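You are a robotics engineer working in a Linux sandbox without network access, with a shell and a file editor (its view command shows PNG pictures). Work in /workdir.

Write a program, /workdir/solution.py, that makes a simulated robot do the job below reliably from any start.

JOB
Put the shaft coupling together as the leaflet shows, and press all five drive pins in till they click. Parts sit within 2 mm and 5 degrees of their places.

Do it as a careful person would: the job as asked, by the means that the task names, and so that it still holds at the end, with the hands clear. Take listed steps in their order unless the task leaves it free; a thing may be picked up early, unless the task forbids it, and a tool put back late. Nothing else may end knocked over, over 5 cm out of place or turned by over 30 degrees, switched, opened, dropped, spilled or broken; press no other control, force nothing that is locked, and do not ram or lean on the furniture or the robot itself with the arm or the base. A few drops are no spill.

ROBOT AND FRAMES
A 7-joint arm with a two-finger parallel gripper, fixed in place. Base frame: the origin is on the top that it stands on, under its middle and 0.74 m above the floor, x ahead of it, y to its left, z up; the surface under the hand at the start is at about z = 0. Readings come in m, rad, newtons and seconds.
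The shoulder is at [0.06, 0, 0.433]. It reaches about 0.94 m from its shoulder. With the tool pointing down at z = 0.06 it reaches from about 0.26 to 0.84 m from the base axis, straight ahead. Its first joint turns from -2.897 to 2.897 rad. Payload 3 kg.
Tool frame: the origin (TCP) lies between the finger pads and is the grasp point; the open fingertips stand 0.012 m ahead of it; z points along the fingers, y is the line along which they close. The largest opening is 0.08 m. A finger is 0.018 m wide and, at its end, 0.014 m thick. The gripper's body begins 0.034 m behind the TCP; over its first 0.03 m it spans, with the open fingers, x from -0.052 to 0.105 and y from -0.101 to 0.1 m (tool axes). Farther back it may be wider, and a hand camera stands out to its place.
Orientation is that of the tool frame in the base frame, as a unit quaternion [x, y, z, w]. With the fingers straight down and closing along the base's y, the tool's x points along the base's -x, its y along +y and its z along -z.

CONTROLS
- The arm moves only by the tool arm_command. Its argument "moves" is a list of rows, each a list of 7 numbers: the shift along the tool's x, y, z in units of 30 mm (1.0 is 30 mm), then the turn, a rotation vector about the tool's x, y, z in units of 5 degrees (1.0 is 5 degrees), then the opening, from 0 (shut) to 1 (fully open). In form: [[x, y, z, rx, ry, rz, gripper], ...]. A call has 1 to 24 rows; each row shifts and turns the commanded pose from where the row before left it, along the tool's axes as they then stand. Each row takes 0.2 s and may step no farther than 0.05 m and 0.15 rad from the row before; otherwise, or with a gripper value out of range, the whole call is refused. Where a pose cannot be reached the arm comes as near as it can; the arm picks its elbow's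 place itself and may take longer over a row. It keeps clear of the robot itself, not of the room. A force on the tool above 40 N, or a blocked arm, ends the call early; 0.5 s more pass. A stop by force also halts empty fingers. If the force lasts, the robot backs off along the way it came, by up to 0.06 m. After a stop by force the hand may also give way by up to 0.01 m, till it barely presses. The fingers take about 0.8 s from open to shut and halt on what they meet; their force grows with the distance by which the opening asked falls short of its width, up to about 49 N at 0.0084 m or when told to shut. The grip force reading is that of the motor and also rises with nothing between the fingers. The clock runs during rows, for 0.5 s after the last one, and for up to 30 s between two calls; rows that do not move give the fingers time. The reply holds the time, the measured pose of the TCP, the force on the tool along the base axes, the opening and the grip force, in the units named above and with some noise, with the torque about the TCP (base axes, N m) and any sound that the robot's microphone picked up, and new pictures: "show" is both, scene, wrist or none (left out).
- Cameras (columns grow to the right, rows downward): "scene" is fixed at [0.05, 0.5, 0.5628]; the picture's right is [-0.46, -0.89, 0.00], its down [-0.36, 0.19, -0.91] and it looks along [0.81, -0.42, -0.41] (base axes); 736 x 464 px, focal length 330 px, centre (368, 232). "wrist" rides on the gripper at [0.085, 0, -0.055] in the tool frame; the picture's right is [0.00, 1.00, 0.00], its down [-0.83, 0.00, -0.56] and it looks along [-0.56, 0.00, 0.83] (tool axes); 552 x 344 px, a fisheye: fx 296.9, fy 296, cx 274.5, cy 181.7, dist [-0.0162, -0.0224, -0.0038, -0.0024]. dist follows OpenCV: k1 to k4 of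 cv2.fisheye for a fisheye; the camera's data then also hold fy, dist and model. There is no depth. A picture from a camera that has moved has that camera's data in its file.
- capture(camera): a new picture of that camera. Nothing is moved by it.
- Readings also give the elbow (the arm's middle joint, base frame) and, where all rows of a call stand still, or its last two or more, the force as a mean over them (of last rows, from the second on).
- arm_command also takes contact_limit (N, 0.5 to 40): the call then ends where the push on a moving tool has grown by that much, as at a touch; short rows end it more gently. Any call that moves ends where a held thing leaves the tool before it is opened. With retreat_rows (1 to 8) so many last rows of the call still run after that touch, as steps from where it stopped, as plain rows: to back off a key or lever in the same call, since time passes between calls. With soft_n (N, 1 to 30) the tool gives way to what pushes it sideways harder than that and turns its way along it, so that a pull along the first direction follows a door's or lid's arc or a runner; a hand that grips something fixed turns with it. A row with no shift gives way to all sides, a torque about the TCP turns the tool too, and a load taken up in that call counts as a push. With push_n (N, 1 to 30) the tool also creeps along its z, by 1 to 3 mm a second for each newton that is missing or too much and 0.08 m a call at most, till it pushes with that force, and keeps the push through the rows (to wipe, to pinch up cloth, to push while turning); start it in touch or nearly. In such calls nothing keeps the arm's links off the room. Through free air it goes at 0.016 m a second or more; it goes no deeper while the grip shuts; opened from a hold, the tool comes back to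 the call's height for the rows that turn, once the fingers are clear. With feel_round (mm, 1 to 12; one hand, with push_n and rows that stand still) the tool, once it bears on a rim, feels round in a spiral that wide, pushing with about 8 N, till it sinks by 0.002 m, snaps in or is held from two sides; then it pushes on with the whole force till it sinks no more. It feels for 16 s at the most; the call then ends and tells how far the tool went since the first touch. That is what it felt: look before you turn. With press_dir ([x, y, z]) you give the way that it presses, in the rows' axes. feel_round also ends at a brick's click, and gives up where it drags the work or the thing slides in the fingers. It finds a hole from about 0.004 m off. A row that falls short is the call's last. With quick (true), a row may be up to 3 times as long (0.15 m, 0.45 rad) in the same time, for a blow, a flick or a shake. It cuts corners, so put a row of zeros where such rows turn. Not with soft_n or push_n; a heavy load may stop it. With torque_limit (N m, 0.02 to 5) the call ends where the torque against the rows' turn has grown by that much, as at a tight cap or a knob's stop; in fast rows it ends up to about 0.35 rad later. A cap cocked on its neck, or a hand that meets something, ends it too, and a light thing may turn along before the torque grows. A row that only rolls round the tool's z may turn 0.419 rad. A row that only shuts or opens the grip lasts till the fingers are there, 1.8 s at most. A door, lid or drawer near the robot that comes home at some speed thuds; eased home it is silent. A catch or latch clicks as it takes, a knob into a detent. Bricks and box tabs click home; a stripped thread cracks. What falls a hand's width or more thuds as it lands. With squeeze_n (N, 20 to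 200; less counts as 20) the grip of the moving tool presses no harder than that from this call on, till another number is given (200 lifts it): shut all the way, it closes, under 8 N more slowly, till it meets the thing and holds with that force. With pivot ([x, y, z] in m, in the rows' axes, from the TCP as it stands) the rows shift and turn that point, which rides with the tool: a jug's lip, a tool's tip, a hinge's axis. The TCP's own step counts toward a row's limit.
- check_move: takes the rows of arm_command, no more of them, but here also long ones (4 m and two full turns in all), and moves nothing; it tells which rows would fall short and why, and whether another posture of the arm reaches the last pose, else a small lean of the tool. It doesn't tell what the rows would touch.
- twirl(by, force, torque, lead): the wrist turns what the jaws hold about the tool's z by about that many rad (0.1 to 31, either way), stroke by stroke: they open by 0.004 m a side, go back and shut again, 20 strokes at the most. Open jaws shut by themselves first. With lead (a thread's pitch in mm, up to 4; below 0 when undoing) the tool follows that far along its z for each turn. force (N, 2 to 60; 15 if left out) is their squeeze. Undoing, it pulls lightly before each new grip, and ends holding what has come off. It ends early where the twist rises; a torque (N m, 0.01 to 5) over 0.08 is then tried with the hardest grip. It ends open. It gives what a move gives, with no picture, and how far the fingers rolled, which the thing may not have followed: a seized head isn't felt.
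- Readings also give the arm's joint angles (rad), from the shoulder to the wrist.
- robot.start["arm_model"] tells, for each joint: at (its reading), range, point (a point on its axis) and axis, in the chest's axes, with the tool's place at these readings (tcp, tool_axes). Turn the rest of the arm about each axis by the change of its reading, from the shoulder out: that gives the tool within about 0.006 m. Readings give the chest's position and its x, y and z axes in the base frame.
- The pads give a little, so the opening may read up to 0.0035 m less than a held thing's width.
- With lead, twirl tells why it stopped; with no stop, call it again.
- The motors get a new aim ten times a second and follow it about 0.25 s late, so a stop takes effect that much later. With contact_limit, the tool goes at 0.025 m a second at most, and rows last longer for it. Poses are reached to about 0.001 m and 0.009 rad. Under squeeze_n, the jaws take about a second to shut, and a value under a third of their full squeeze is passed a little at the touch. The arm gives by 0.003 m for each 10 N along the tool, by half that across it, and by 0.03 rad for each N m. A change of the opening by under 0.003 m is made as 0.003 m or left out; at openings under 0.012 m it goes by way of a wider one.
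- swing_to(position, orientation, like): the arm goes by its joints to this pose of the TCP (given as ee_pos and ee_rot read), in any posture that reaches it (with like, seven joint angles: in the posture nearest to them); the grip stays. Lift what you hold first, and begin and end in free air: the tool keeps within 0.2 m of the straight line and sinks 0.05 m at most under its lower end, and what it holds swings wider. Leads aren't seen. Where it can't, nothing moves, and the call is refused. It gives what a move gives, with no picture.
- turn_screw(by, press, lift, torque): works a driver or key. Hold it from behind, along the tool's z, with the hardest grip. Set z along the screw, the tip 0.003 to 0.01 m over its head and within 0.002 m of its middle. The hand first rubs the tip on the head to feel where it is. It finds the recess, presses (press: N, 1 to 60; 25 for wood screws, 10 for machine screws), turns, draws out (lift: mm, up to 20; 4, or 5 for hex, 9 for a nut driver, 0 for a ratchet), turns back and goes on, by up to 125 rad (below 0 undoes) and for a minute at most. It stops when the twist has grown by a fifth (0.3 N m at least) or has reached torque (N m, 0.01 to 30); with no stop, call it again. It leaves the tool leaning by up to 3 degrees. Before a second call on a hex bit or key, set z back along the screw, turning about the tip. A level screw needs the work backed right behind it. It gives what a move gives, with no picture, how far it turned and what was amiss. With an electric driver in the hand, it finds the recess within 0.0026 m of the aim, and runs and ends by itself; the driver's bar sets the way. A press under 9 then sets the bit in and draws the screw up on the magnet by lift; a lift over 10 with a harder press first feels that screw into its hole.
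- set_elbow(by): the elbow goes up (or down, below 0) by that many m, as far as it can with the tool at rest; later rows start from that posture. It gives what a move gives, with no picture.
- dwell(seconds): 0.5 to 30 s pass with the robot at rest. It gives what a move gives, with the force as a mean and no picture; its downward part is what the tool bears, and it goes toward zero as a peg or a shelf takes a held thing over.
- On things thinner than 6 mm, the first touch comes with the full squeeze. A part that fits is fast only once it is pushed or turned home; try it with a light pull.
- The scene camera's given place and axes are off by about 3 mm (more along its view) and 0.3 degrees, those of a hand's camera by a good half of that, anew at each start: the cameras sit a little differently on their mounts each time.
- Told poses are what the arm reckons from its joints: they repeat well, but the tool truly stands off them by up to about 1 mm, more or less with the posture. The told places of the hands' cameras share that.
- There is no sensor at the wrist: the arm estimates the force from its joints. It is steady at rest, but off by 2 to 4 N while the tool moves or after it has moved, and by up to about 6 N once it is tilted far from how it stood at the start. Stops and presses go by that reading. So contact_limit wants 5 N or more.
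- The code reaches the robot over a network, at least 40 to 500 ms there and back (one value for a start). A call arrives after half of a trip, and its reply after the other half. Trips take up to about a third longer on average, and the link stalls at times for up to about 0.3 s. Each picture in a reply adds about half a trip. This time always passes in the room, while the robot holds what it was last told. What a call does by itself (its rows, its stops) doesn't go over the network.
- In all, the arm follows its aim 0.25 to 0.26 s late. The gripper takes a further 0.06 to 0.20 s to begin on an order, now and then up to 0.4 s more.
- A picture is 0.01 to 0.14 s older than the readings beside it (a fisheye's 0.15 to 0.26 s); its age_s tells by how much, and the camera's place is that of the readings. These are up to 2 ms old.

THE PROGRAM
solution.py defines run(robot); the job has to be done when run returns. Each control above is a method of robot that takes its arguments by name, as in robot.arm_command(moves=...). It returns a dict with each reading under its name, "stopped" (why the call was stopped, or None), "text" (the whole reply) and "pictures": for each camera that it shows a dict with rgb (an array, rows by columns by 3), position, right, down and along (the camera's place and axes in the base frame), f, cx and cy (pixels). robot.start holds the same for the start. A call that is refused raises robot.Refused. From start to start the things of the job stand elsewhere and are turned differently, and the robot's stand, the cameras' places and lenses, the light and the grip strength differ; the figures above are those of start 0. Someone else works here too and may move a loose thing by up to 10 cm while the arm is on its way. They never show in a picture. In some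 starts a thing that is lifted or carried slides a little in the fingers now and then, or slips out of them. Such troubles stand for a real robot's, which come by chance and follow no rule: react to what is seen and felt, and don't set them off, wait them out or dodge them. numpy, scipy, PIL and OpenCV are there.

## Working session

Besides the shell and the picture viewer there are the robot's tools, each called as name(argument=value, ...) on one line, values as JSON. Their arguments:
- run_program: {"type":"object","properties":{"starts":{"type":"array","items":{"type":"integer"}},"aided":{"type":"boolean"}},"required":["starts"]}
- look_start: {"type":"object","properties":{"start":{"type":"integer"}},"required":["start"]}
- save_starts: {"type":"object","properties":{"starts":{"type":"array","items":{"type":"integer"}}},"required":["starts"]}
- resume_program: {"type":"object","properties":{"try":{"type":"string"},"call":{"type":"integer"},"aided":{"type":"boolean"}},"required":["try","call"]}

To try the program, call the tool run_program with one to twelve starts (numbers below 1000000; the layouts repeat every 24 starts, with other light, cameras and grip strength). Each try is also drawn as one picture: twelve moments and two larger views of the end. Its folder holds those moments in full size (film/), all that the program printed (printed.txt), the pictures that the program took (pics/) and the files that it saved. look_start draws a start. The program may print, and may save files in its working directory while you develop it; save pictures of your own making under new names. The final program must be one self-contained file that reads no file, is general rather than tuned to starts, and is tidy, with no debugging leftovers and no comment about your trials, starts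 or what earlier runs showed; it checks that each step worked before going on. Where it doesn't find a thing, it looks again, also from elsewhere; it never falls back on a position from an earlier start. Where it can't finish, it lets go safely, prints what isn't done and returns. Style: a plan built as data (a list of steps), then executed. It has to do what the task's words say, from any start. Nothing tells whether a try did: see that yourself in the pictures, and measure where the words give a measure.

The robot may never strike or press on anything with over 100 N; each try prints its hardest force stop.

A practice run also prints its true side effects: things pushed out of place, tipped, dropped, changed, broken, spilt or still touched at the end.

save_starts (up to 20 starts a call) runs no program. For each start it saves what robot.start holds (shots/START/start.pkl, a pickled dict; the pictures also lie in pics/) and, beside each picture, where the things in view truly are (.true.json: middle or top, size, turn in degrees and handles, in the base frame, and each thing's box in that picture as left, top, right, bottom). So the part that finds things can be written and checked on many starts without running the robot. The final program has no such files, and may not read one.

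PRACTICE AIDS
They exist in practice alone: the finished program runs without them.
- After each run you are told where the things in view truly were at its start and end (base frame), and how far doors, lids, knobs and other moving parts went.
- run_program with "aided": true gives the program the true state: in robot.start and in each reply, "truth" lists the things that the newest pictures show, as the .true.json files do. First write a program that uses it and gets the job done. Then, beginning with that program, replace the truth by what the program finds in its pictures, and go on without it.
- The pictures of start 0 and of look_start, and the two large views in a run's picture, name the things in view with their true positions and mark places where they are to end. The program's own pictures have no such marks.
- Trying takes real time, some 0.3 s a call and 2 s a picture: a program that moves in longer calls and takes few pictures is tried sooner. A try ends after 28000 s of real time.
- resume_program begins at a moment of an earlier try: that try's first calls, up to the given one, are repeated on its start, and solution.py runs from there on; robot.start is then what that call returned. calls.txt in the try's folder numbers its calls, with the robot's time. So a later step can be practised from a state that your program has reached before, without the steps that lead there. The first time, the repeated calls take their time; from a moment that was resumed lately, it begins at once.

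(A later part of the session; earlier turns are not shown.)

```bash
cd /workdir; cat src/60_plan.py
```

```text
# ---------------------------------------------------------------------------------------------
# The map of the bench, and the room that the arm has on it
# ---------------------------------------------------------------------------------------------

def spheres(centres, radius):
    centres = np.reshape(centres, (-1, 3))
    return np.column_stack([centres, np.full(len(centres), radius)])


def finger_spheres(opening):
    finger = np.vstack([lattice([-0.009, 0, 0.009], [0.0, 0.007, 0.014], [0.012, 0.001]),
                        lattice([-0.011, 0.011], [0.002, 0.014, 0.026], [-0.011, -0.024])]) + [0, opening / 2, 0]
    return spheres(np.vstack([finger, finger * [1, -1, 1]]), 0.0015)


HAND_SPHERES = np.vstack([
    spheres(lattice([-0.009, 0.009], np.linspace(-0.091, 0.091, 13), [-0.043]), 0.012),     # the gripper's body
    spheres(lattice([0], np.linspace(-0.080, 0.080, 9), [-0.064]), 0.027),
    spheres(lattice([0], np.linspace(-0.076, 0.076, 7), [-0.088]), 0.032),
    spheres(lattice([-0.043], [-0.008, 0.008], [-0.049, -0.067]), 0.0145),                  # the box on its back
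    spheres([[0.040, 0, -0.084], [0.060, 0, -0.074]], 0.014), spheres([0.090, 0, -0.060], 0.023),   # the camera
    spheres(lattice([0], [-0.058, 0.058], [-0.128]), 0.045), spheres([0, 0, -0.125], 0.052),        # the wrist
    spheres(lattice([0], [0], [-0.17, -0.22]), 0.06)])
ROBOT_BODY = [(shift(), STAND),
              (shift(0.06), Shape(drums=[(0.085, 0.1, 0.3, None), (0.13, 0.3, 0.5, None)])),
              (shift(-0.16, 0.19), Shape(drums=[(0.03, 0.0, 0.7, None)]))]


def overhang(*excesses):
    """Signed distance to a block, from the amounts by which points exceed it in perpendicular directions."""
    return np.sqrt(sum(np.maximum(e, 0) ** 2 for e in excesses)) + np.minimum(np.maximum.reduce(excesses), 0)


def distance_to(shape, points):
    x, y, z = np.moveaxis(points, -1, 0)
    aside = np.hypot(x, y)
    parts = [overhang(aside - radius, np.maximum(z0 - z, z - z1)) for radius, z0, z1, _ in shape.drums]
    parts += [overhang(*np.moveaxis(np.maximum(low - points, points - high), -1, 0)) for low, high in shape.boxes]
    return np.minimum.reduce(parts)


def distance_to_leaflet(points):
    x, y, z = np.moveaxis(points, -1, 0)
    front, back = np.arctan2(LEAFLET_RUN, LEAFLET_HEIGHT), np.arctan2(LEAFLET_DEPTH - LEAFLET_RUN, LEAFLET_HEIGHT)
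    section = np.maximum.reduce([z * np.sin(front) - x * np.cos(front), z - LEAFLET_HEIGHT,
                                 z * np.sin(back) + (x - LEAFLET_DEPTH) * np.cos(back)])
    return overhang(section, np.abs(y) - LEAFLET_HALF_WIDTH) - 0.003


@dataclass
class Bench:
    """What is known to be on the bench."""
    things: list = field(default_factory=list)
    leaflet: np.ndarray = None      # its pose
    posts: np.ndarray = field(default_factory=lambda: np.zeros((0, 3)))     # stand-ins for anything else
    inland: np.ndarray = None       # map of the distance from the bench's edge

    def all(self, kind):
        return [thing for thing in self.things if thing.kind == kind]

    def but(self, thing):
        return [other for other in self.things if other is not thing]

    def plus(self, thing):
        """The bench as it would be with one more thing."""
        return replace(self, things=self.things + [thing])

    def riders(self, thing):
        """The thing and all that it carries."""
        return [thing] + [rider for other in self.things if other.host is thing for rider in self.riders(other)]

    def relocate(self, thing, pose):
        """Note a thing's new pose; what it rests on and what it carries have moved with it."""
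        motion = pose @ inverse(thing.pose)
        while thing.host is not None:
            thing = thing.host
        for rider in self.riders(thing):
            rider.pose = motion @ rider.pose

    def distance(self, points, skip=None):
        """From each point to the nearest thing other than the bench top; exact up to 0.15."""
        flat = points.reshape(-1, 3)
        nearest = np.full(len(flat), 0.15)
        for pose, shape in ROBOT_BODY:
            nearest = np.minimum(nearest, distance_to(shape, flat - pose[:3, 3]))
        if self.leaflet is not None:
            nearest = np.minimum(nearest, distance_to_leaflet(apply(inverse(self.leaflet), flat)))
        for thing in self.but(skip):
            near = np.abs(flat - thing.middle).max(1) < (0.29 if thing.kind == "block" else 0.21)
            local = apply(inverse(thing.pose), flat[near])
            nearest[near] = np.minimum(nearest[near], distance_to(thing.shape, local))
        for x, y, height in self.posts:
            near = (np.abs(flat[:, 0] - x) < 0.16) & (np.abs(flat[:, 1] - y) < 0.16)
            aside = np.hypot(flat[near, 0] - x, flat[near, 1] - y)
            nearest[near] = np.minimum(nearest[near], overhang(aside - 0.015, flat[near, 2] - height))
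        return nearest.reshape(points.shape[:-1])

    def room(self, tools, body, skip=None):
        """For each tool pose, how far a body of spheres that rides on it stays off things and off the bench top."""
        centres = apply(tools, body[..., :3])
        return (self.distance(centres, skip) - body[..., 3]).min(-1), (centres[..., 2] - body[..., 3]).min(-1)

    def free_spots(self, near, count):
        """Roomy places (x, y) in easy reach, those near the given point first."""
        places = np.vstack([ring(radius, 0.01, 72, centre=(0.06, 0)) for radius in np.arange(0.40, 0.67, 0.04)])
        places = places[(map_lookup(self.inland, places[:, :2]) > 0.10) & (np.abs(heading(places) - 0.4) < 1.4)]
        room = self.distance(places)
        merit = np.where(room > 0.05, np.minimum(room, 0.13) - 0.08 * np.linalg.norm(places - near, axis=1), -np.inf)
        chosen = []
        while len(chosen) < count and merit.max(initial=-np.inf) > -np.inf:
            chosen.append(places[merit.argmax()])
            merit[np.linalg.norm(places - chosen[-1], axis=1) < 0.09] = -np.inf
        return [place[:2] for place in chosen]


# ---------------------------------------------------------------------------------------------
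# Planning grips, postures and ways
# ---------------------------------------------------------------------------------------------

@dataclass
class Handling:
    count: int
    width: float            # between the pads
    finger_z: float         # lowest point of the fingers above a standing part's origin
    grip_z: float           # where along its axis a lying part is gripped
    short: float = 0.0025   # how far short of its way in it may be let go, if it binds
    aside: float = 0.0      # how far the held part is kept to the side so that the camera sees past it


HANDLING = {
    "bush": Handling(5, 0.022, 0.011, 0.022),
    "plug": Handling(1, 0.028, 0.025, 0.040, short=0.012),
    "alloy": Handling(1, 0.046, 0.021, 0.0, short=0.007, aside=0.047),
    "pin": Handling(5, 0.018, 0.030, 0.0375),
}
FREE_LIFT = 0.014   # straight up from the bench or the mouth of a hole
HUB_LIFT = 0.032    # the same beside the alloy half's hub
HOVER = 0.045       # and from there back along the tool
RUN_UP = 0.13       # how far beside the coupling the alloy half gets to the height at which it clears the plug
SKIM = 0.0018       # between the fingers and the bench, when they grip low
DRAG = 0.05         # how far a thing is dragged to get it into the open
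SHOVE, SHOVE_OPENING = 0.04, 0.03   # how far the coupling is pushed to get it off a thing, and the jaws for that
PIN_LOOSE, PIN_HOME = 0.0020, -0.0195    # height of a pin's tip in the alloy half's frame
TILTS = np.array([0, 15, -15, 30, -25, 45]) * DEG
RARE_TILTS = np.array([7, -7, 20, -20, 25, -30, 37]) * DEG
DRAG_TILTS = np.array([47, 40, 30, 15, -27, -20]) * DEG
PLAYS = [(0.0, 0.010), (0.7, 0.005), (0.8, 0.020)]     # cost, and by how much the open jaws are wider than the thing
SPINS = turn(2, np.arange(0, 360, 10) * DEG)


@dataclass(eq=False)
class Slot:
    """A place for a part: a hole or spigot of a host, or a spot on the bench."""
    local: np.ndarray   # the part's pose there, in the host's frame
    host: Thing = None
    hole: int = None
    depth: float = 0.0  # the way from the mouth to the seat
    lift: float = FREE_LIFT     # and from the mouth straight up, till the part is clear of the host

    @property
    def pose(self):
        return self.local if self.host is None else self.host.pose @ self.local

    @property
    def lying(self):
        return self.local[2, 2] < 0.7


@dataclass
class Stance:
    """A tool pose to work at, reached by way of a hovering pose and one straight above it."""
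    work: np.ndarray
    lift: float
    joints: np.ndarray  # when hovering
    cost: float
    index: int          # among the poses that were rated

    @property
    def hover(self):
        return hovering(self.work, self.lift)


@dataclass
class Grip:
    pose: np.ndarray    # of the tool, in the thing's frame
    width: float        # of the thing between the pads
    play: float = 0.010  # by which the open jaws are wider than that

    @property
    def opening(self):
        return self.width + self.play


@dataclass
class Transfer:
    thing: Thing
    grip: Grip
    pick: Stance
    slot: Slot
    spin: np.ndarray    # of the thing about its axis, in the slot
    place: Stance
    cost: float


def hovering(work, lift):
    return shift(z=lift) @ work @ shift(z=-HOVER)


def viewpoint(work, lift, aside):
    """Where the camera sees the slot past the held part: hovering, or no higher than lifted and to the side."""
    if not aside:
        return hovering(work, lift)
    x, y = work[..., 0, 0], work[..., 1, 0]
    return shift(-aside * x / (x * x + y * y), -aside * y / (x * x + y * y), lift) @ work


def entry(slot, grip):
    """How far the part can be led into the slot before the fingers come too near to the host."""
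    return np.clip(apply(grip.pose, finger_spheres(0.02)[:, :3])[:, 2].min() - 0.0025, 0.0, slot.depth)


def release_pose(slot, spin, grip):
    return shift(z=slot.depth - entry(slot, grip)) @ slot.pose @ spin @ grip.pose


def load_spheres(thing, grip):
    return spheres(apply(inverse(grip.pose), thing.shape.skin()), 0.002)


def lying_grip(thing, station, yaw, tilt, aside=0.0, roll=0.0):
    """The tool's pose in a lying thing's frame, over a station on its axis, with the fingers just off the bench."""
    x, y = (thing.pose[i, 3] + station * thing.pose[i, 2] for i in (0, 1))
    height = thing.floor + SKIM + finger_drop(tilt) + 0.024 * np.abs(roll)
    return inverse(thing.pose) @ spot(x, y, thing.yaw + yaw, height) @ shift(aside) @ turn(0, roll) @ pointing(tilt)


def standing_grips(thing):
    """Grips with which the thing can be stood up, as (cost, grip)."""
    handling = HANDLING[thing.kind]
    if thing.lying:
        return [(cost, Grip(lying_grip(thing, handling.grip_z, np.pi, tilt * DEG), handling.width))
                for cost, tilt in ((0.0, 45), (0.5, 35))]
    holds = [(0.0, 0.0, TILTS), (2.0, 0.0, RARE_TILTS), (2.8, 0.003, np.append(TILTS, RARE_TILTS))]
    play = min(0.010 + 0.045 * np.hypot(*thing.pose[:2, 2]), FULL_OPENING - handling.width)    # more if it leans
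    return [(cost + lean_cost(tilt),
             Grip(shift(z=handling.finger_z + higher + finger_drop(tilt)) @ pointing(tilt), handling.width, play))
            for cost, higher, tilts in holds for tilt in tilts]


def shifting_holds(thing):
    """Families of grips that only take a lying thing out of a tight corner, as (width, costs, tool poses).

    They go across the thing or onto its ends; where they are askew, the closing jaws turn it straight.
    """
    def either_way(values):
        return np.union1d(values, np.negative(values))

    shape, handling = thing.shape, HANDLING[thing.kind]
    across = [(0.0, handling.width, [min(handling.grip_z, shape.length - 0.005)], 0.0, [0.0], [0, 8])]
    if thing.kind == "pin":
        across.append((0.3, 2 * shape.drums[0][0], [0.019, 0.008], 0.0, [0.0], [0, 8]))
    ends = [(0.4, shape.length, [shape.length / 2], np.pi / 2, [0.0, 0.004, 0.0075], [0])] * (thing.kind != "plug")
    for holds, extra, skews, tilt_step in ((across + ends, 0.0, [0, 12], 7.5), (ends, 1.2, [0, 6, 12], 2.5),
                                           (across, 1.2, [6, 20, 30, 40], 7.5)):
        for cost, width, stations, yaw, asides, rolls in holds:
            station, aside, roll, skew, flip, tilt = np.array(list(product(
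                stations, either_way(asides), either_way(rolls) * DEG, either_way(skews) * DEG, (0.0, np.pi),
                np.arange(-22.5, 46, tilt_step) * DEG))).T
            yield (width, cost + extra + lean_cost(tilt) + 50 * np.abs(aside) + 5 * np.abs(roll) + 3 * np.abs(skew),
                   lying_grip(thing, station, yaw + flip + skew, tilt, aside, roll))


def lean_cost(tilt):
    return np.maximum(1.2 * tilt, -1.8 * tilt)


class Planner:
    def __init__(self, bench, arm):
        self.bench, self.arm, self.kinematics = bench, arm, Kinematics(arm.robot.start)
        self.barred = []    # tool poses that the robot turned out not to reach
        self.refused = []   # swings that it wouldn't make, as pairs of postures

    def forearm_room(self, joints):
        _, points, axes = self.kinematics.forward(joints)
        wrist, elbow = points[:, 5], points[:, 3]
        along = [wrist + share * (elbow - wrist) for share in np.linspace(0, 1, 5)]
        centres = np.stack([centre + side * 0.045 * axes[:, 5] for centre in along for side in (-1, 1)], 1)
        return np.minimum(self.bench.distance(centres), centres[..., 2]).min(1) - 0.07

    def postures(self, works, hovers):
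        """The best posture at each hovering pose from which the work pose is in reach, and its cost."""
        guesses, goals = self.kinematics.guesses(works)
        low, reached = self.kinematics.solve(goals, guesses, relax=24)
        high, cost = low.copy(), np.full(len(low), np.inf)
        if reached.any():
            high[reached], followed = self.kinematics.solve(np.repeat(hovers, 5, 0)[reached], low[reached])
            both = np.stack([low[reached], high[reached]])
            room = self.forearm_room(both.reshape(-1, 7)).reshape(2, -1).min(0)
            strain = (3 * np.maximum(0.45 - self.kinematics.slack(both), 0).sum(-1) + 0.7 * np.abs(both[..., 2])
                      + 0.2 * np.abs(both[..., 4]) + 3 * np.maximum(1.0 - both[..., 3], 0)).max(0)
            smooth = followed & (np.abs(both[0] - both[1]).max(1) < 0.7) & (both[..., 3].min(0) > 0.45)
            cost[reached] = np.where(smooth & (room > 0), strain + ramp(room, 0.04, 0.0), np.inf)
        best = cost.reshape(-1, 5).argmin(1) + 5 * np.arange(len(works))
        return high[best], cost[best]

    def stances(self, works, lift, opening, skip=None, load=None, aside=0.0, extra=0.0):
        """Those of the work poses that can be reached without touching anything, the best first."""
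        lifted = shift(z=lift) @ works
        fingers = self.bench.room(np.stack([works, lifted]), finger_spheres(opening), skip)[0].min(0)
        clear = fingers > -0.001
        for pose in self.barred:
            distance, angle = gap(works, pose)
            clear &= (distance > 0.01) | (angle > 12 * DEG)
        kept = np.flatnonzero(clear)
        cost = (extra + 1.5 * ramp(fingers, 0.007, -0.001) ** 2)[kept]
        path = np.stack([works, lifted, hovering(works, lift)] + [viewpoint(works, lift, aside)] * (aside > 0))[:, kept]
        hand, height = (room.min(0) for room in self.bench.room(path, HAND_SPHERES, skip))
        cost += 1.5 * ramp(hand, 0.03, 0.0) + 4 * ramp(hand, 0.003, -0.003)
        cost[(hand < -0.003) | (height < 0.002)] = np.inf
        if load is not None:
            slant = np.concatenate([np.linspace(path[1], end, 8) for end in path[2:]])
            room = self.bench.room(slant, load, skip)[0]
            cost[room.min(0) < np.clip(room[0] - 0.001, -0.003, 0.002)] = np.inf
        ranked = np.argsort(cost)[:min((cost < np.inf).sum(), 720)]
        for first in range(0, len(ranked), 120):
            batch = ranked[first:first + 120]
            joints, strain = self.postures(path[0, batch], path[2, batch])
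            stances = [Stance(works[index], lift, posture, total, index)
                       for index, posture, total in zip(kept[batch], joints, cost[batch] + strain) if total < np.inf]
            if stances:
                return sorted(stances, key=lambda stance: stance.cost)
        return []

    def shifting_grips(self, thing):
        """The few best grips for taking a lying thing to another spot, as (cost, grip)."""
        rated = []
        for (width, costs, poses), (extra, play) in product(shifting_holds(thing), PLAYS):
            if not rated or min(option[0] for option in rated) > extra + costs.min() + 0.4:
                straddles = distance_to(thing.shape, apply(poses, finger_spheres(width + play)[:, :3])).min(1) > 0.0005
                costs, poses = costs[straddles] + extra, poses[straddles]
                stances = self.stances(thing.pose @ poses, FREE_LIFT, width + play, thing, extra=costs)
                rated += [(s.cost, costs[s.index], Grip(poses[s.index], width, play)) for s in stances[:3]]
        return [option[1:] for option in sorted(rated, key=lambda option: option[0])[:3]]

    def picks(self, thing, grip):
        """Stances for taking the thing with this grip, from any side if it stands."""
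        works = thing.pose @ (SPINS[:1] if thing.lying else SPINS) @ grip.pose
        sunk = max(thing.floor - apply(thing.pose, thing.shape.skin())[:, 2].min(), 0.0)    # if it leans into a hole
        lift, extra = thing.slot.depth + thing.slot.lift if thing.slot else FREE_LIFT + sunk, 0.0
        if thing.kind == "alloy" and thing.floor:   # the fingers come down past its leaning hub
            way = inverse(thing.pose) @ shift(z=np.linspace(0, 0.024, 5))[:, None] @ works
            room = distance_to(thing.shape, apply(way, finger_spheres(grip.opening)[:, :3])).min((0, 2))
            lift, extra = FREE_LIFT + SPIGOT, np.where(room > 0.002, 0.0, np.inf)
        return self.stances(works, lift, grip.opening, thing, load_spheres(thing, grip), extra=extra)

    def awkwardness(self, thing):
        """The least cost of lifting the thing from where it is."""
        def least(grips):
            return min((style + pick.cost for style, grip in grips for pick in self.picks(thing, grip)), default=np.inf)

        plain = least(standing_grips(thing))
        return min(plain, least(self.shifting_grips(thing))) if thing.lying and plain > 3.0 else plain

    def drags(self, thing, centre):
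        """Ways to grip a thing around a point and drag it, as (stance in the open, pose to grip at, opening)."""
        drums = thing.shape.drums
        heights = [SKIM] + [HANDLING[thing.kind].finger_z] * (not thing.lying and not thing.on_its_head)
        if thing.kind == "alloy":   # by its hub
            drums, heights = drums[1:], heights[1:]
        body = apply(thing.pose, np.vstack([ring(r, z, 16) for r, z0, z1, _ in drums for z in np.linspace(z0, z1, 7)]))
        tilt, short, height = lattice(DRAG_TILTS, [0.0, 0.005, 0.009, 0.012], heights).T
        holds = shift(-short, 0, height + finger_drop(tilt)) @ turn(2, np.pi * (tilt < 0)) @ pointing(tilt)
        skin, options = apply(thing.pose, thing.shape.skin()), []
        for length, yaw in product((DRAG, DRAG / 2), np.arange(0, 360, 10) * DEG):
            frame = spot(*centre[:2], yaw, thing.floor)
            ahead, aside, _ = apply(inverse(frame), body).T
            opening = min(2 * np.abs(aside[ahead < 0.018]).max() + 0.008, FULL_OPENING)
            way = frame @ shift(np.linspace(0, -length, 5))[:, None] @ holds
            room = self.bench.room(way, np.vstack([finger_spheres(opening), HAND_SPHERES]), thing)[0].min(0)
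            freed = self.bench.distance(skin - length * frame[:3, 0], thing).min()
            if freed > 0.005 and room.max() > 0:
                costs = (60 * (short - length) + 20 * opening + 2 * ramp(room, 0.005, 0.0) + 2 * ramp(freed, 0.04, 0.0)
                         + 0.5 * (tilt < 0) + self.postures(way[0], way[-1])[1])
                stances = self.stances(way[-1], FREE_LIFT, opening, thing, extra=np.where(room > 0, costs, np.inf))
                options += [(stance, way[0, stance.index], opening) for stance in stances[:1]]
        return options

    def drag(self, thing):
        """The best way to drag a thing out of a corner or into reach: by its middle, else by an end; or None."""
        reach = (thing.shape.length / 2 - 0.011) * thing.pose[:3, 2]
        options = self.drags(thing, thing.middle)
        if thing.lying and not options:
            options = self.drags(thing, thing.middle - reach) + self.drags(thing, thing.middle + reach)
        return min(options, key=lambda option: option[0].cost, default=None)

    def shove(self, steel, thing):
        """How to push the coupling by its rim away from a thing: (stance, last pose, displacement)."""
        riders, rated = self.bench.riders(steel), []
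        rest = replace(self.bench, things=[other for other in self.bench.things if other not in riders])
        tilt, body = np.array([10, 20, 30, 40]) * DEG, np.vstack([finger_spheres(SHOVE_OPENING), HAND_SPHERES])
        for swerve in np.array([0, 20, -20, 40, -40, 60, -60]) * DEG:
            frame = spot(*steel.pose[:2, 3], heading(steel.middle - thing.middle) + swerve)
            step = shift(*SHOVE * frame[:3, 0])
            touching = frame @ shift(-0.064 - 0.008 * np.sin(tilt), 0, 0.029 + finger_drop(tilt)) @ pointing(tilt)
            skin = apply(step @ steel.pose, steel.shape.skin())
            if rest.distance(skin, thing).min() < 0.005 or map_lookup(rest.inland, skin[:, :2]).min() < 0.02:
                continue
            ends = step @ touching
            extra = np.where(rest.room(ends, body)[0] > 0.002, self.postures(ends, touching)[1], np.inf)
            stances = self.stances(shift(*-0.012 * frame[:3, 0]) @ touching, 0.04, SHOVE_OPENING, extra=extra)
            later = replace(rest, things=rest.things + [replace(rider, pose=step @ rider.pose) for rider in riders])
            rated += [(stance.cost + min(Planner(later, self.arm).awkwardness(thing), 20.0) + 2 * abs(swerve),
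                       stance, ends[stance.index], step) for stance in stances[:1]]
            if rated and rated[-1][0] < 5.0:
                break
        if not rated:
            raise Setback(f"no way to push the coupling off the {thing.kind}")
        return min(rated, key=lambda option: option[0])[1:]

    def places(self, thing, grip, slots):
        """Stances for setting the thing, so gripped, into slots of one kind, as (stance, slot, spin)."""
        if not slots:
            return []
        options, way_in = list(product(slots, SPINS[:1] if slots[0].lying else SPINS)), entry(slots[0], grip)
        works = shift(z=slots[0].depth - way_in) @ np.array([slot.pose @ spin for slot, spin in options]) @ grip.pose
        stances = self.stances(works, way_in + slots[0].lift, grip.opening, thing, load_spheres(thing, grip),
                               HANDLING[thing.kind].aside if slots[0].host else 0.0)
        return [(stance, *options[stance.index]) for stance in stances]

    def transfer(self, things, slots):
        """The best way to take one of the things straight to one of the slots, or None."""
        best, known = None, {}
        grips = [(style, thing, grip) for thing in things if slots
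                 for style, grip in (self.shifting_grips(thing) if slots[0].lying else standing_grips(thing))]
        for style, thing, grip in sorted(grips, key=lambda option: option[0]):
            picks = self.picks(thing, grip) if best is None or style + 0.5 < best.cost else []
            key = np.round(grip.pose, 3).tobytes()
            if picks and key not in known:
                known[key] = self.places(thing, grip, slots)[:48]
            for pick, (place, slot, spin) in product(picks, known.get(key, [])):
                if thing.kind == "alloy" and slot.host and place.index != pick.index:
                    continue    # keyed: it has to arrive turned as the slot is
                cost = (style + pick.cost + place.cost + 0.03 * np.abs(pick.joints - self.arm.joints).sum()
                        + 0.08 * np.abs(place.joints - pick.joints).sum())
                if best is None or cost < best.cost:
                    side = SPINS[pick.index]
                    best = Transfer(thing, replace(grip, pose=side @ grip.pose), pick, slot, spin @ inverse(side),
                                    place, cost)
        return best

    def run_up(self, stance, thing, grip):
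        """Where to start a level glide to the stance, best on the hand's side of it: (offset, posture), or None."""
        bearings = heading(self.arm.tool[:3, 3] - stance.work[:3, 3]) + np.array([0, 25, -25, 50, -50, 80, -80]) * DEG
        offsets = shift(RUN_UP * np.cos(bearings), RUN_UP * np.sin(bearings), stance.lift)
        joints, reached = self.kinematics.solve(offsets @ stance.work, np.tile(stance.joints, (len(offsets), 1)))
        way = np.linspace(offsets @ stance.work, viewpoint(stance.work, stance.lift, HANDLING[thing.kind].aside), 10)
        room = self.bench.room(way, np.vstack([HAND_SPHERES, load_spheres(thing, grip)]), thing)[0].min(0)
        usable = (reached & (np.abs(joints - stance.joints).max(1) < 0.8) & (joints[:, 3] > 0.45)
                  & (room > 0.008) & (self.forearm_room(joints) > 0.005))
        return next(zip(offsets[usable], joints[usable]), None)

    def bench_slots(self, thing, rest):
        """Free spots on the bench for the thing, in this pose of rest."""
        yaws = np.arange(12 if rest[2, 2] < 0.99 else 1) * 30 * DEG
        spots = [spot(x, y, yaw) for x, y in self.bench.free_spots(thing.middle, 5) for yaw in yaws]
        poses = np.reshape(spots, (-1, 4, 4)) @ rest
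        roomy = self.bench.distance(apply(poses, thing.shape.skin()), thing).min(-1) > 0.025
        return [Slot(pose) for pose in poses[roomy]]

    def stopovers(self, thing, lying):
        """Spots on the bench from which the thing is easy to take on."""
        slots = self.bench_slots(thing, laid_down(thing.kind) if lying else np.eye(4))
        if lying and slots:
            grip = standing_grips(Thing(thing.kind, slots[0].pose))[0][1]
            picks = self.stances(np.array([slot.pose for slot in slots]) @ grip.pose, FREE_LIFT, grip.opening, thing)
            return [slots[pick.index] for pick in picks if pick.cost < picks[0].cost + 0.6]
        return slots

    def next_transfer(self, things, goals, halfway=()):
        """Straight to a goal if that can be done with ease; else to a better place to go on from."""
        options = [(0.0, self.transfer(things, goals))]

        def best():
            rated = [(extra + option.cost, option) for extra, option in options if option is not None]
            return min(rated, key=lambda pair: pair[0], default=(np.inf, None))

        if best()[0] > 3.0:
            options.append((2.0, self.transfer([thing for thing in things if thing.lying], list(halfway))))
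        for thing, lying in product(things, (False, True)):
            cost, option = best()
            wanted = thing.lying if lying else thing.kind != "pin"
            if wanted and cost > 3.5 and (option is None or option.pick.cost > 1.2):
                options.append((2.5, self.transfer([thing], self.stopovers(thing, lying))))
        return best()[1]

    def way_is_clear(self, start, end, load, skip, margin):
        """Whether a swing keeps the margin; near ends that have less room than that, it has to gain room."""
        if any(np.abs(swing - [start, end]).max() < 0.1 for swing in self.refused):
            return False
        joints = np.linspace(start, end, int(np.abs(end - start).max() / 0.04) + 3)
        tools = self.kinematics.forward(joints)[0]
        body = np.vstack([finger_spheres(self.arm.opening), HAND_SPHERES] + ([] if load is None else [load]))
        room = np.minimum.reduce([*self.bench.room(tools, body, skip), self.forearm_room(joints)])
        gone = np.append(0, np.cumsum(gap(tools[1:], tools[:-1])[0]))
        near_ends = np.minimum(room[0] + 0.1 * gone, room[-1] + 0.1 * (gone[-1] - gone)) - 0.003
        return bool((room >= np.minimum(near_ends, margin)).all())

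    def way(self, end, load=None, skip=None):
        """Postures that lead from the present one to the end, as low as the things on the bench allow."""
        def raised(joints, margin):
            tool = self.kinematics.forward(joints[None])[0][0]
            outward = np.append(tool[:2, 3] - self.kinematics.points[0, :2], 0)
            inward = outward * np.clip(0.52 / np.linalg.norm(outward) - 1, -0.2, 0.8)
            offsets = np.array([rise * UP + pull * inward for rise in (0.06, 0.13, 0.21, 0.30) for pull in (0, 1)])
            vias, reached = self.kinematics.solve(shift(*offsets.T) @ tool, np.tile(joints, (len(offsets), 1)), 6)
            costs = np.linalg.norm(offsets, axis=1) + np.where(reached, 0.1, 0.5)
            return [(0.0, [])] + [(cost, [via]) for cost, via in zip(costs, vias)
                                  if self.way_is_clear(joints, via, load, skip, margin)]

        start = self.arm.joints
        for margin in (0.025, 0.012, 0.003):
            if self.way_is_clear(start, end, load, skip, margin):
                return [end]
            pairs = product(raised(start, margin), raised(end, margin))
            for (_, out), (_, back) in sorted(pairs, key=lambda pair: pair[0][0] + pair[1][0])[1:]:
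                if self.way_is_clear((out or [start])[0], (back or [end])[0], load, skip, margin):
                    return out + back + [end]
        raise Impasse("no clear way there")
```

```bash
cd /workdir; sed -n 1,380p src/70_job.py
```

```text
# ---------------------------------------------------------------------------------------------
# The job
# ---------------------------------------------------------------------------------------------

SURVEY_HEIGHT = 0.33
SURVEY_ROUNDS = [   # azimuth (degrees), reach and lean (degrees); the second round only if something is missing
    [(-40, 0.62, 24), (0, 0.62, 24), (40, 0.62, 24), (80, 0.62, 24), (90, 0.32, 34), (30, 0.32, 34), (-30, 0.32, 34)],
    [(-85, 0.40, 24), (-70, 0.66, 10), (-20, 0.68, 5), (20, 0.68, 5), (60, 0.68, 5), (110, 0.66, 10), (125, 0.42, 24)],
]
LOOKS = [   # for close views: cost, distance from the TCP to the thing, lean (degrees)
    (0.0, 0.085, 0), (0.6, 0.085, 17), (1.2, 0.085, 34), (0.5, 0.085, -15),
    (2.0, 0.125, 0), (2.4, 0.125, 25), (2.8, 0.125, 45), (3.2, 0.125, -30),
]
LOW_LOOKS = np.array([  # tool poses for seeing under the flange, the best first
    shift(reach, 0, height) @ pointing(lean * DEG)
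    for reach, height, lean in [(0.11, 0.065, -20), (0.11, 0.060, -8), (0.14, 0.080, -12), (0.11, 0.060, 2)]])
PROBES = [  # sideways offsets to try, per look at the hole
    np.vstack([np.zeros((1, 3)), ring(0.0014, 0, 4)]),
    np.vstack([np.zeros((1, 3)), ring(0.0020, 0, 4, 45 * DEG), ring(0.0030, 0, 4)]),
]
TOUCH_N, INSERT_N, NUDGE_N, SHOVE_N, PRESS_N = 12, 10, 18, 32, 37
FOUND, LIKELY, CERTAIN = 0.4, 0.6, 0.8  # shares of a thing's outline that show where they are expected
TOPPLING = shift(z=0.004) @ turn(1, 40 * DEG)   # how to let go of an upright pin so that it ends lying


class Job:
    def __init__(self, robot):
        self.arm, self.bench = Arm(robot), Bench()
        self.planner = Planner(self.bench, self.arm)
        self.wood, self.mount_error = None, np.zeros(6)
        self.steel = None
        self.held = self.grip = None
        self.pressed, self.balks = [], 0
        self.surveys, self.shots = 0, []

    @property
    def top(self):
        """The upper half of what is assembled so far."""
        return next((alloy for alloy in self.bench.all("alloy") if alloy.slot), self.steel)

    @property
    def due(self):
        """The kind of part whose turn it is."""
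        return next(kind for kind in HANDLING if kind == "pin" or self.open_slots(kind))

    # --- Getting about -----------------------------------------------------------------------

    def swing_along(self, start, end, longest):
        """Swing in stretches short enough to stay on the way that was checked, and shorter if the robot refuses."""
        stops = np.linspace(start, end, int(np.abs(end - start).max() / longest) + 2)
        for before, joints in zip(stops, stops[1:]):
            try:
                self.arm.swing(self.planner.kinematics.forward(joints[None])[0][0], joints)
            except Refusal:
                if longest < 0.5:
                    raise
                self.swing_along(before, joints, min(np.abs(joints - before).max() / 2.5, 0.4))

    def travel(self, end):
        load = None if self.held is None else load_spheres(self.held, self.grip)
        for _ in range(4):
            with suppress(Refusal):
                for via in self.planner.way(end, load, self.held):
                    self.swing_along(self.arm.joints, via, 1.1)
                return
            self.planner.refused.append(np.array([self.arm.joints, via]))
        raise Impasse("the robot finds no way there")

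    def hover(self, stance):
        try:
            self.travel(stance.joints)
        except Impasse:
            self.planner.barred.append(stance.work)
            raise
        self.require_reached(stance, stance.hover, 0.006)

    def require_reached(self, stance, pose, tolerance):
        distance, angle = gap(self.arm.tool, pose)
        if distance > tolerance or angle > 4 * DEG:
            self.planner.barred.append(stance.work)
            raise Setback(f"the arm stays {distance * 1000:.0f} mm short of a pose")

    def lower(self, pose, heights):
        """Come down on a pose in stages, each of which corrects the sideways error of the one before."""
        for height in heights:
            self.arm.glide(shift(z=height) @ pose, contact_limit=TOUCH_N)

    def withdraw(self, lift):
        start = self.arm.tool
        self.arm.glide(shift(z=lift) @ start, stride=0.008)
        self.arm.glide(hovering(start, lift))

    # --- Looking -----------------------------------------------------------------------------

    def view(self):
        picture = self.arm.picture()
        if self.held is not None:
            self.held.pose = self.arm.tool @ inverse(self.grip.pose)
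        return View(picture, self.arm.tool, self.arm.opening, self.wood, self.mount_error)

    def survey(self):
        """Map the bench from high up, each time from slightly different places."""
        self.arm.set_jaws(FULL_OPENING)
        if not self.surveys:
            self.arm.glide(shift(z=max(SURVEY_HEIGHT + 0.01 - self.arm.tool[2, 3], 0)) @ self.arm.tool)
        swerve, thorough, self.shots = (0, 12, -12)[self.surveys % 3], self.surveys % 3 == 2, []
        self.surveys += 1
        for stations in SURVEY_ROUNDS:
            for azimuth, reach, lean in stations:
                tool = (shift(0.06) @ turn(2, (azimuth + swerve) * DEG) @ spot(reach, 0, np.pi, SURVEY_HEIGHT)
                        @ pointing(lean * DEG))[None]
                joints, cost = self.planner.postures(tool, tool)
                if cost[0] < np.inf:
                    with suppress(Impasse):
                        self.travel(joints[0])
                        self.shots.append((self.arm.picture(), self.arm.tool, self.arm.opening))
            if not self.shots:
                raise Setback("no way up to look over the bench")
            self.wood = wood_colour([shot[0] for shot in self.shots])
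            self.read_map()
            if self.steel and not thorough and not any(map(self.missing, HANDLING)):
                return
        if self.steel is None:
            raise Setback("the steel half isn't in sight")

    def missing(self, kind):
        return (HANDLING[kind].count if kind in HANDLING else 1) - len(self.bench.all(kind))

    def overview(self):
        return Search([View(*shot, self.wood, self.mount_error) for shot in self.shots])

    def read_map(self):
        """Find everything anew in the pictures of the last survey, except what sits in the coupling."""
        bench, search = self.bench, self.overview()
        bench.inland = bench_map(search)
        bench.things = bench.riders(self.steel) if self.steel else []

        def on_bench(places):
            return map_lookup(bench.inland, places) > 0.02

        def find(pattern, most=1):
            # Dark patches on tall things can pass for pins.
            tall = bench.posts[(bench.posts[:, 2] > 0.1) & (pattern.kind == "pin"), :2]
            return search.find(pattern, most, lambda at: on_bench(at) & (cdist(at, tall) > 0.045).all(1))

        bench.leaflet = next(iter(find(PATTERNS["leaflet"])), None)
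        if self.steel and self.due == "alloy" and self.missing("alloy"):    # it may have slipped from the fingers
            bench.things += [Thing("alloy", pose, floor=max(pose[2, 3], 0.001))
                             for pose in find_fallen_half(search, on_bench)]
        for pose in find(PATTERNS["steel"] if self.top is self.steel else PATTERNS["alloy"].raised(COLLAR_TOP)):
            if self.steel is None:
                self.steel = Thing("steel", shift(*pose[:2, 3]))
                bench.things.append(self.steel)
            moved = (pose - self.steel.pose)[:2, 3]
            if np.linalg.norm(moved) > 0.007:
                bench.relocate(self.steel, shift(*moved) @ self.steel.pose)
        for thing in bench.things:
            search.blank(apply(thing.pose, thing.shape.skin()), 2)
        for name in ("alloy", "block", "plug", "bush", "pin", "upended pin", "lying plug", "lying bush"):
            kind = PATTERNS[name].kind
            bench.things += [Thing(kind, pose) for pose in find(PATTERNS[name], self.missing(kind))]
        bench.posts = np.zeros((0, 3))
        posts = clutter(search, bench.inland)
        bench.posts = posts[bench.distance(posts * [1, 1, 0] + 0.03 * UP) > 0.012]

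    def search_on_top_of(self, stand, kind):
        """Look for parts of a kind that have landed on the coupling or the block."""
        level, search = stand.pose[2, 3] + stand.shape.holes[-1][2], self.overview()
        for thing in self.bench.all(kind):
            search.blank(apply(thing.pose, thing.shape.skin()))

        def over_stand(places):
            below = np.column_stack([places, np.full(len(places), level - 0.005)])
            return distance_to(stand.shape, apply(inverse(stand.pose), below)) < 0

        for pattern in PATTERNS.values():
            if pattern.kind == kind:
                poses = search.find(pattern.raised(level), self.missing(kind), over_stand)
                self.bench.things += [Thing(kind, pose, floor=level) for pose in poses]

    def search_bore(self, views):
        """Look for a pin that has fallen into the alloy half's bore."""
        mouth = self.top.pose @ shift(z=HUB_TOP)
        scores = Search(views).scores(SUNKEN_PIN, mouth @ SUNKEN_RESTS)
        if scores.max() > SUNKEN_PIN.needs:
            pin = Thing("pin", mouth, floor=mouth[2, 3])
            pin.pose = self.best_fit(pin, views, mouth @ SUNKEN_RESTS[np.argsort(-scores)[:12]], 0.004, 8 * DEG)[0]
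            self.bench.things.append(pin)

    def look_down_on(self, thing, count):
        """Close views of a thing from as many different sides."""
        self.arm.set_jaws(FULL_OPENING)
        stack = [other for other in self.bench.things if np.hypot(*(other.middle - thing.middle)[:2]) < 0.045]
        top = shift(*thing.pose[:2, 3], max(other.pose[2, 3] + other.shape.length for other in stack))
        rated = []
        for cost, back, tilt in LOOKS:
            works = top @ SPINS @ pointing(tilt * DEG) @ shift(z=HOVER - back)
            sight = apply(works @ shift(z=-HOVER), np.linspace([0.085, 0, -0.055], [0.02, 0, back - 0.035], 6))
            blocked = self.bench.distance(sight).min(1) < 0.02
            rated += self.planner.stances(works, 0.0, FULL_OPENING, extra=cost + 20 * blocked)
        if not rated:
            raise Setback(f"no way to look at the {thing.kind}")
        views = []

        def rating(stance):
            apart = min((gap(stance.hover, view.tool)[1] for view in views), default=0.0)
            return stance.cost - 2 * min(apart, 1.9) + 0.03 * np.abs(stance.joints - self.arm.joints).sum()

        for _ in range(count):
            self.hover(min(rated, key=rating))
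            views.append(self.view())
        return views

    def look_under(self):
        """Views from low down, all round the steel half."""
        self.arm.set_jaws(FULL_OPENING)
        body, views = np.vstack([finger_spheres(FULL_OPENING), HAND_SPHERES]), []
        for azimuth in np.arange(0, 360, 45) + 15 * (self.surveys % 3):
            tools = spot(*self.steel.pose[:2, 3], azimuth * DEG) @ LOW_LOOKS
            joints, cost = self.planner.postures(tools, tools)
            usable = (cost < 4.0) & (self.bench.room(tools, body)[0] > 0.015)
            if usable.any():
                with suppress(Impasse):
                    self.travel(joints[usable.argmax()])
                    views.append(self.view())
        return views

    def best_fit(self, thing, views, guesses, reach, twist):
        """The best (pose, support) from guesses that may be shifted by reach and turned by twist."""
        def refined(trial):
            spin = twist * (trial.lying or trial.kind in ("steel", "alloy", "block"))
            sink, lean = (0.003, 8 * DEG) if thing.floor or trial.leaning else (0.0005, 0.0)
            return fit(trial, views, self.bench.but(thing), [reach / 2, reach / 2, sink, lean, lean, spin / 2],
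                       search=[reach, reach, 0, 0, 0, spin])

        return max((refined(replace(thing, pose=guess)) for guess in guesses), key=lambda result: result[1])

    def fit_level(self, thing, views, reach, twist, guess=None):
        """The pose of a thing that rests as before, but may be shifted by reach and turned by twist."""
        pose, support = self.best_fit(thing, views, [thing.pose if guess is None else guess], reach, twist)
        if support < FOUND:
            raise Setback(f"the {thing.kind} isn't where it was")
        return pose

    def fit_half(self, half, views):
        """The pose of a coupling half, to a fifth of a turn: its rims give its place, and then its holes its turn."""
        centred = replace(half, pose=self.best_fit(half, views, [half.pose], 0.012, 0.0)[0])
        return self.fit_level(half, views, 0.012, 8 * DEG, centred.pose @ turn(2, bolt_circle_turn(centred, views)))

    def turn_to_keyway(self, half, views):
        angle = keyway(half, views)
        if angle is None:
            raise Setback(f"the keyway of the {half.kind} half doesn't show clearly")
        half.pose = half.pose @ turn(2, angle)

    def study_steel(self):
        """Measure the steel half from three sides, which also tells how the camera sits on its mount."""
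        steel = self.steel
        views = self.look_down_on(steel, 3)
        steel.pose = self.fit_half(steel, views[:1])
        seen_at = np.concatenate([self.fit_level(steel, [view], 0.012, 3 * DEG)[:2, 3] for view in views])
        rows = np.vstack([np.hstack([np.eye(2), -view.tool[:2, :2]]) for view in views])
        x, y, *error = np.linalg.solve(rows.T @ rows + np.diag([0, 0, 0.05, 0.05]), rows.T @ seen_at)
        steel.pose = spot(x, y, steel.yaw)
        self.mount_error[:2] += error
        for view in views:
            view.remount(self.mount_error)
        steel.pose, support = fit(steel, views, self.bench.but(steel), [0.005, 0.005, 0, 0, 0, 2 * DEG],
                                  mount_error=self.mount_error)
        if support < FOUND:
            self.mount_error[:] = 0
            raise Setback("the pictures of the steel half don't agree")
        self.turn_to_keyway(steel, views)
        self.read_map()

    def spot_anew(self, thing, view):
        """Where a thing's colours show on the bench near its last known place; else that place."""
        search = Search([view])
        for other in self.bench.but(thing):
            search.blank(apply(other.pose, other.shape.skin()))
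        name = "lying " + thing.kind if thing.lying and thing.kind != "pin" else thing.kind
        finds = search.find(PATTERNS[name], 2, lambda at: np.linalg.norm(at - thing.middle[:2], axis=1) < 0.12)
        pose = min(finds, key=lambda pose: gap(pose, thing.pose)[0], default=thing.pose)
        return pose if thing.lying else spot(*pose[:2, 3], thing.yaw)

    def fit_loose(self, thing, view):
        """The pose of a loose thing, which may have been moved or rest in another way than was thought."""
        spotted = thing if thing.floor else replace(thing, pose=self.spot_anew(thing, view))
        guesses = [spotted.pose, thing.pose]
        if thing.lying:     # a half hidden part may have been found end for end
            guesses.append(nudge(spotted.pose, np.append(np.zeros(3), np.pi * UP), spotted.middle))
        pose, support = self.best_fit(thing, [view], guesses, 0.006, 8 * DEG)
        if support < CERTAIN:
            other = self.best_fit(thing, [view], guesses + spotted.rests(), 0.012, 10 * DEG)
            if other[1] > max(support + 0.1, LIKELY):
                pose, support = other
        if support < (LIKELY if thing.floor else FOUND):
            raise Setback(f"the {thing.kind} isn't where it was")
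        if thing.kind == "bush" and pose[:3, 2] @ (thing.pose[:3, 2] + 5 * UP) < 0:
            return pose @ shift(z=thing.shape.length) @ turn(0, np.pi)     # its ends are alike
        return pose

    def fit_seated(self, thing, view, needs=FOUND):
        """The pose of a thing that should be in its slot, where it may lean or stand proud."""
        lean = {"pin": 4, "alloy": 1}.get(thing.kind, 2) * DEG
        twist = 3 * DEG * (thing.kind == "alloy")
        pose, support = fit(thing, [view], self.bench.but(thing), [0.001, 0.001, 0.003, lean, lean, twist],
                            search=[0.002, 0.002, 0.008, 0, 0, twist])
        if support < needs or not shows_top(replace(thing, pose=pose), view):
            raise Setback(f"the {thing.kind} doesn't show in its place")
        return pose

    def locate(self, thing, view):
        thing.pose = self.fit_seated(thing, view) if thing.slot else self.fit_loose(thing, view)

    def measure_grip(self, view):
        """Allow for how the held part really sits between the pads, in case it has slid."""
        thing, axes = self.held, view.tool[:3, :3]
        lean, twist = (2 if thing.kind == "pin" else 0.7) * DEG, 2 * DEG * (thing.kind == "alloy")
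        steady = fit(thing, [view], [], [0.0007, 0.0008, 0.001, 0, lean, twist], axes, search=[0, 0.002, 0, 0, 0, 0])
        slid = fit(thing, [view], [], [0.003, 0.0008, 0.004, 0, 5 * DEG, twist], axes,
                   search=[0.008, 0.002, 0.008, 0, 15 * DEG, twist])
        thing.pose, support = slid if slid[1] > steady[1] + 0.25 else steady
        if support < FOUND:
            raise Setback(f"the {thing.kind} doesn't show between the fingers")
        self.grip.pose = inverse(thing.pose) @ view.tool

    # --- Handling ----------------------------------------------------------------------------

    def holding(self):
        return -0.004 < self.arm.opening - self.grip.width < 0.003

    def require_held(self):
        if not self.holding():
            raise Setback(f"the {self.held.kind} isn't between the fingers")

    def pick(self, transfer):
        """Pick the thing up; False if things turn out to lie otherwise, which calls for a new plan."""
        thing, grip = transfer.thing, transfer.grip
        self.arm.set_jaws(grip.opening)
        self.hover(transfer.pick)
        view = self.view()
        self.locate(thing, view)
        work = thing.pose @ grip.pose
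        for other in self.bench.but(thing):
            if other.slot is None and distance_to(other.shape, apply(inverse(other.pose), [work[:3, 3]]))[0] < 0.05:
                with suppress(Setback):
                    self.bench.relocate(other, self.fit_level(other, [view], 0.004, 2 * DEG))
        distance, angle = gap(work, transfer.pick.work)
        room = self.bench.room(work, finger_spheres(grip.opening), thing)[0]
        if distance > 0.005 or angle > 8 * DEG or room < -0.0015:
            return False
        self.lower(work, (max(transfer.pick.lift, 0.02), 0.005, 0.0))
        self.require_reached(transfer.pick, work, 0.003)
        miss = inverse(work) @ self.arm.tool
        self.arm.set_jaws(0.0)
        self.held, self.grip = thing, replace(grip, pose=grip.pose @ shift(miss[0, 3], 0, miss[2, 3]))
        thing.slot, thing.done, thing.floor = None, False, 0.0
        self.require_held()
        self.withdraw(transfer.pick.lift)
        return True

    def set_free(self, thing):
        """Have a close look at a thing that can't be lifted where it is, and get it into the open if that is so."""
        self.locate(thing, self.look_down_on(thing, 1)[0])
        if self.planner.awkwardness(thing) < np.inf:
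            return
        drag = self.planner.drag(thing)
        if drag is not None:
            self.draw_out(thing, *drag)
        elif not thing.floor and np.linalg.norm(thing.middle - self.steel.middle) < 0.12:
            self.shove_off(thing)
        else:
            raise Setback(f"no way to get hold of the {thing.kind}")

    def draw_out(self, thing, stance, hold, opening):
        self.arm.set_jaws(opening)
        self.hover(stance)
```

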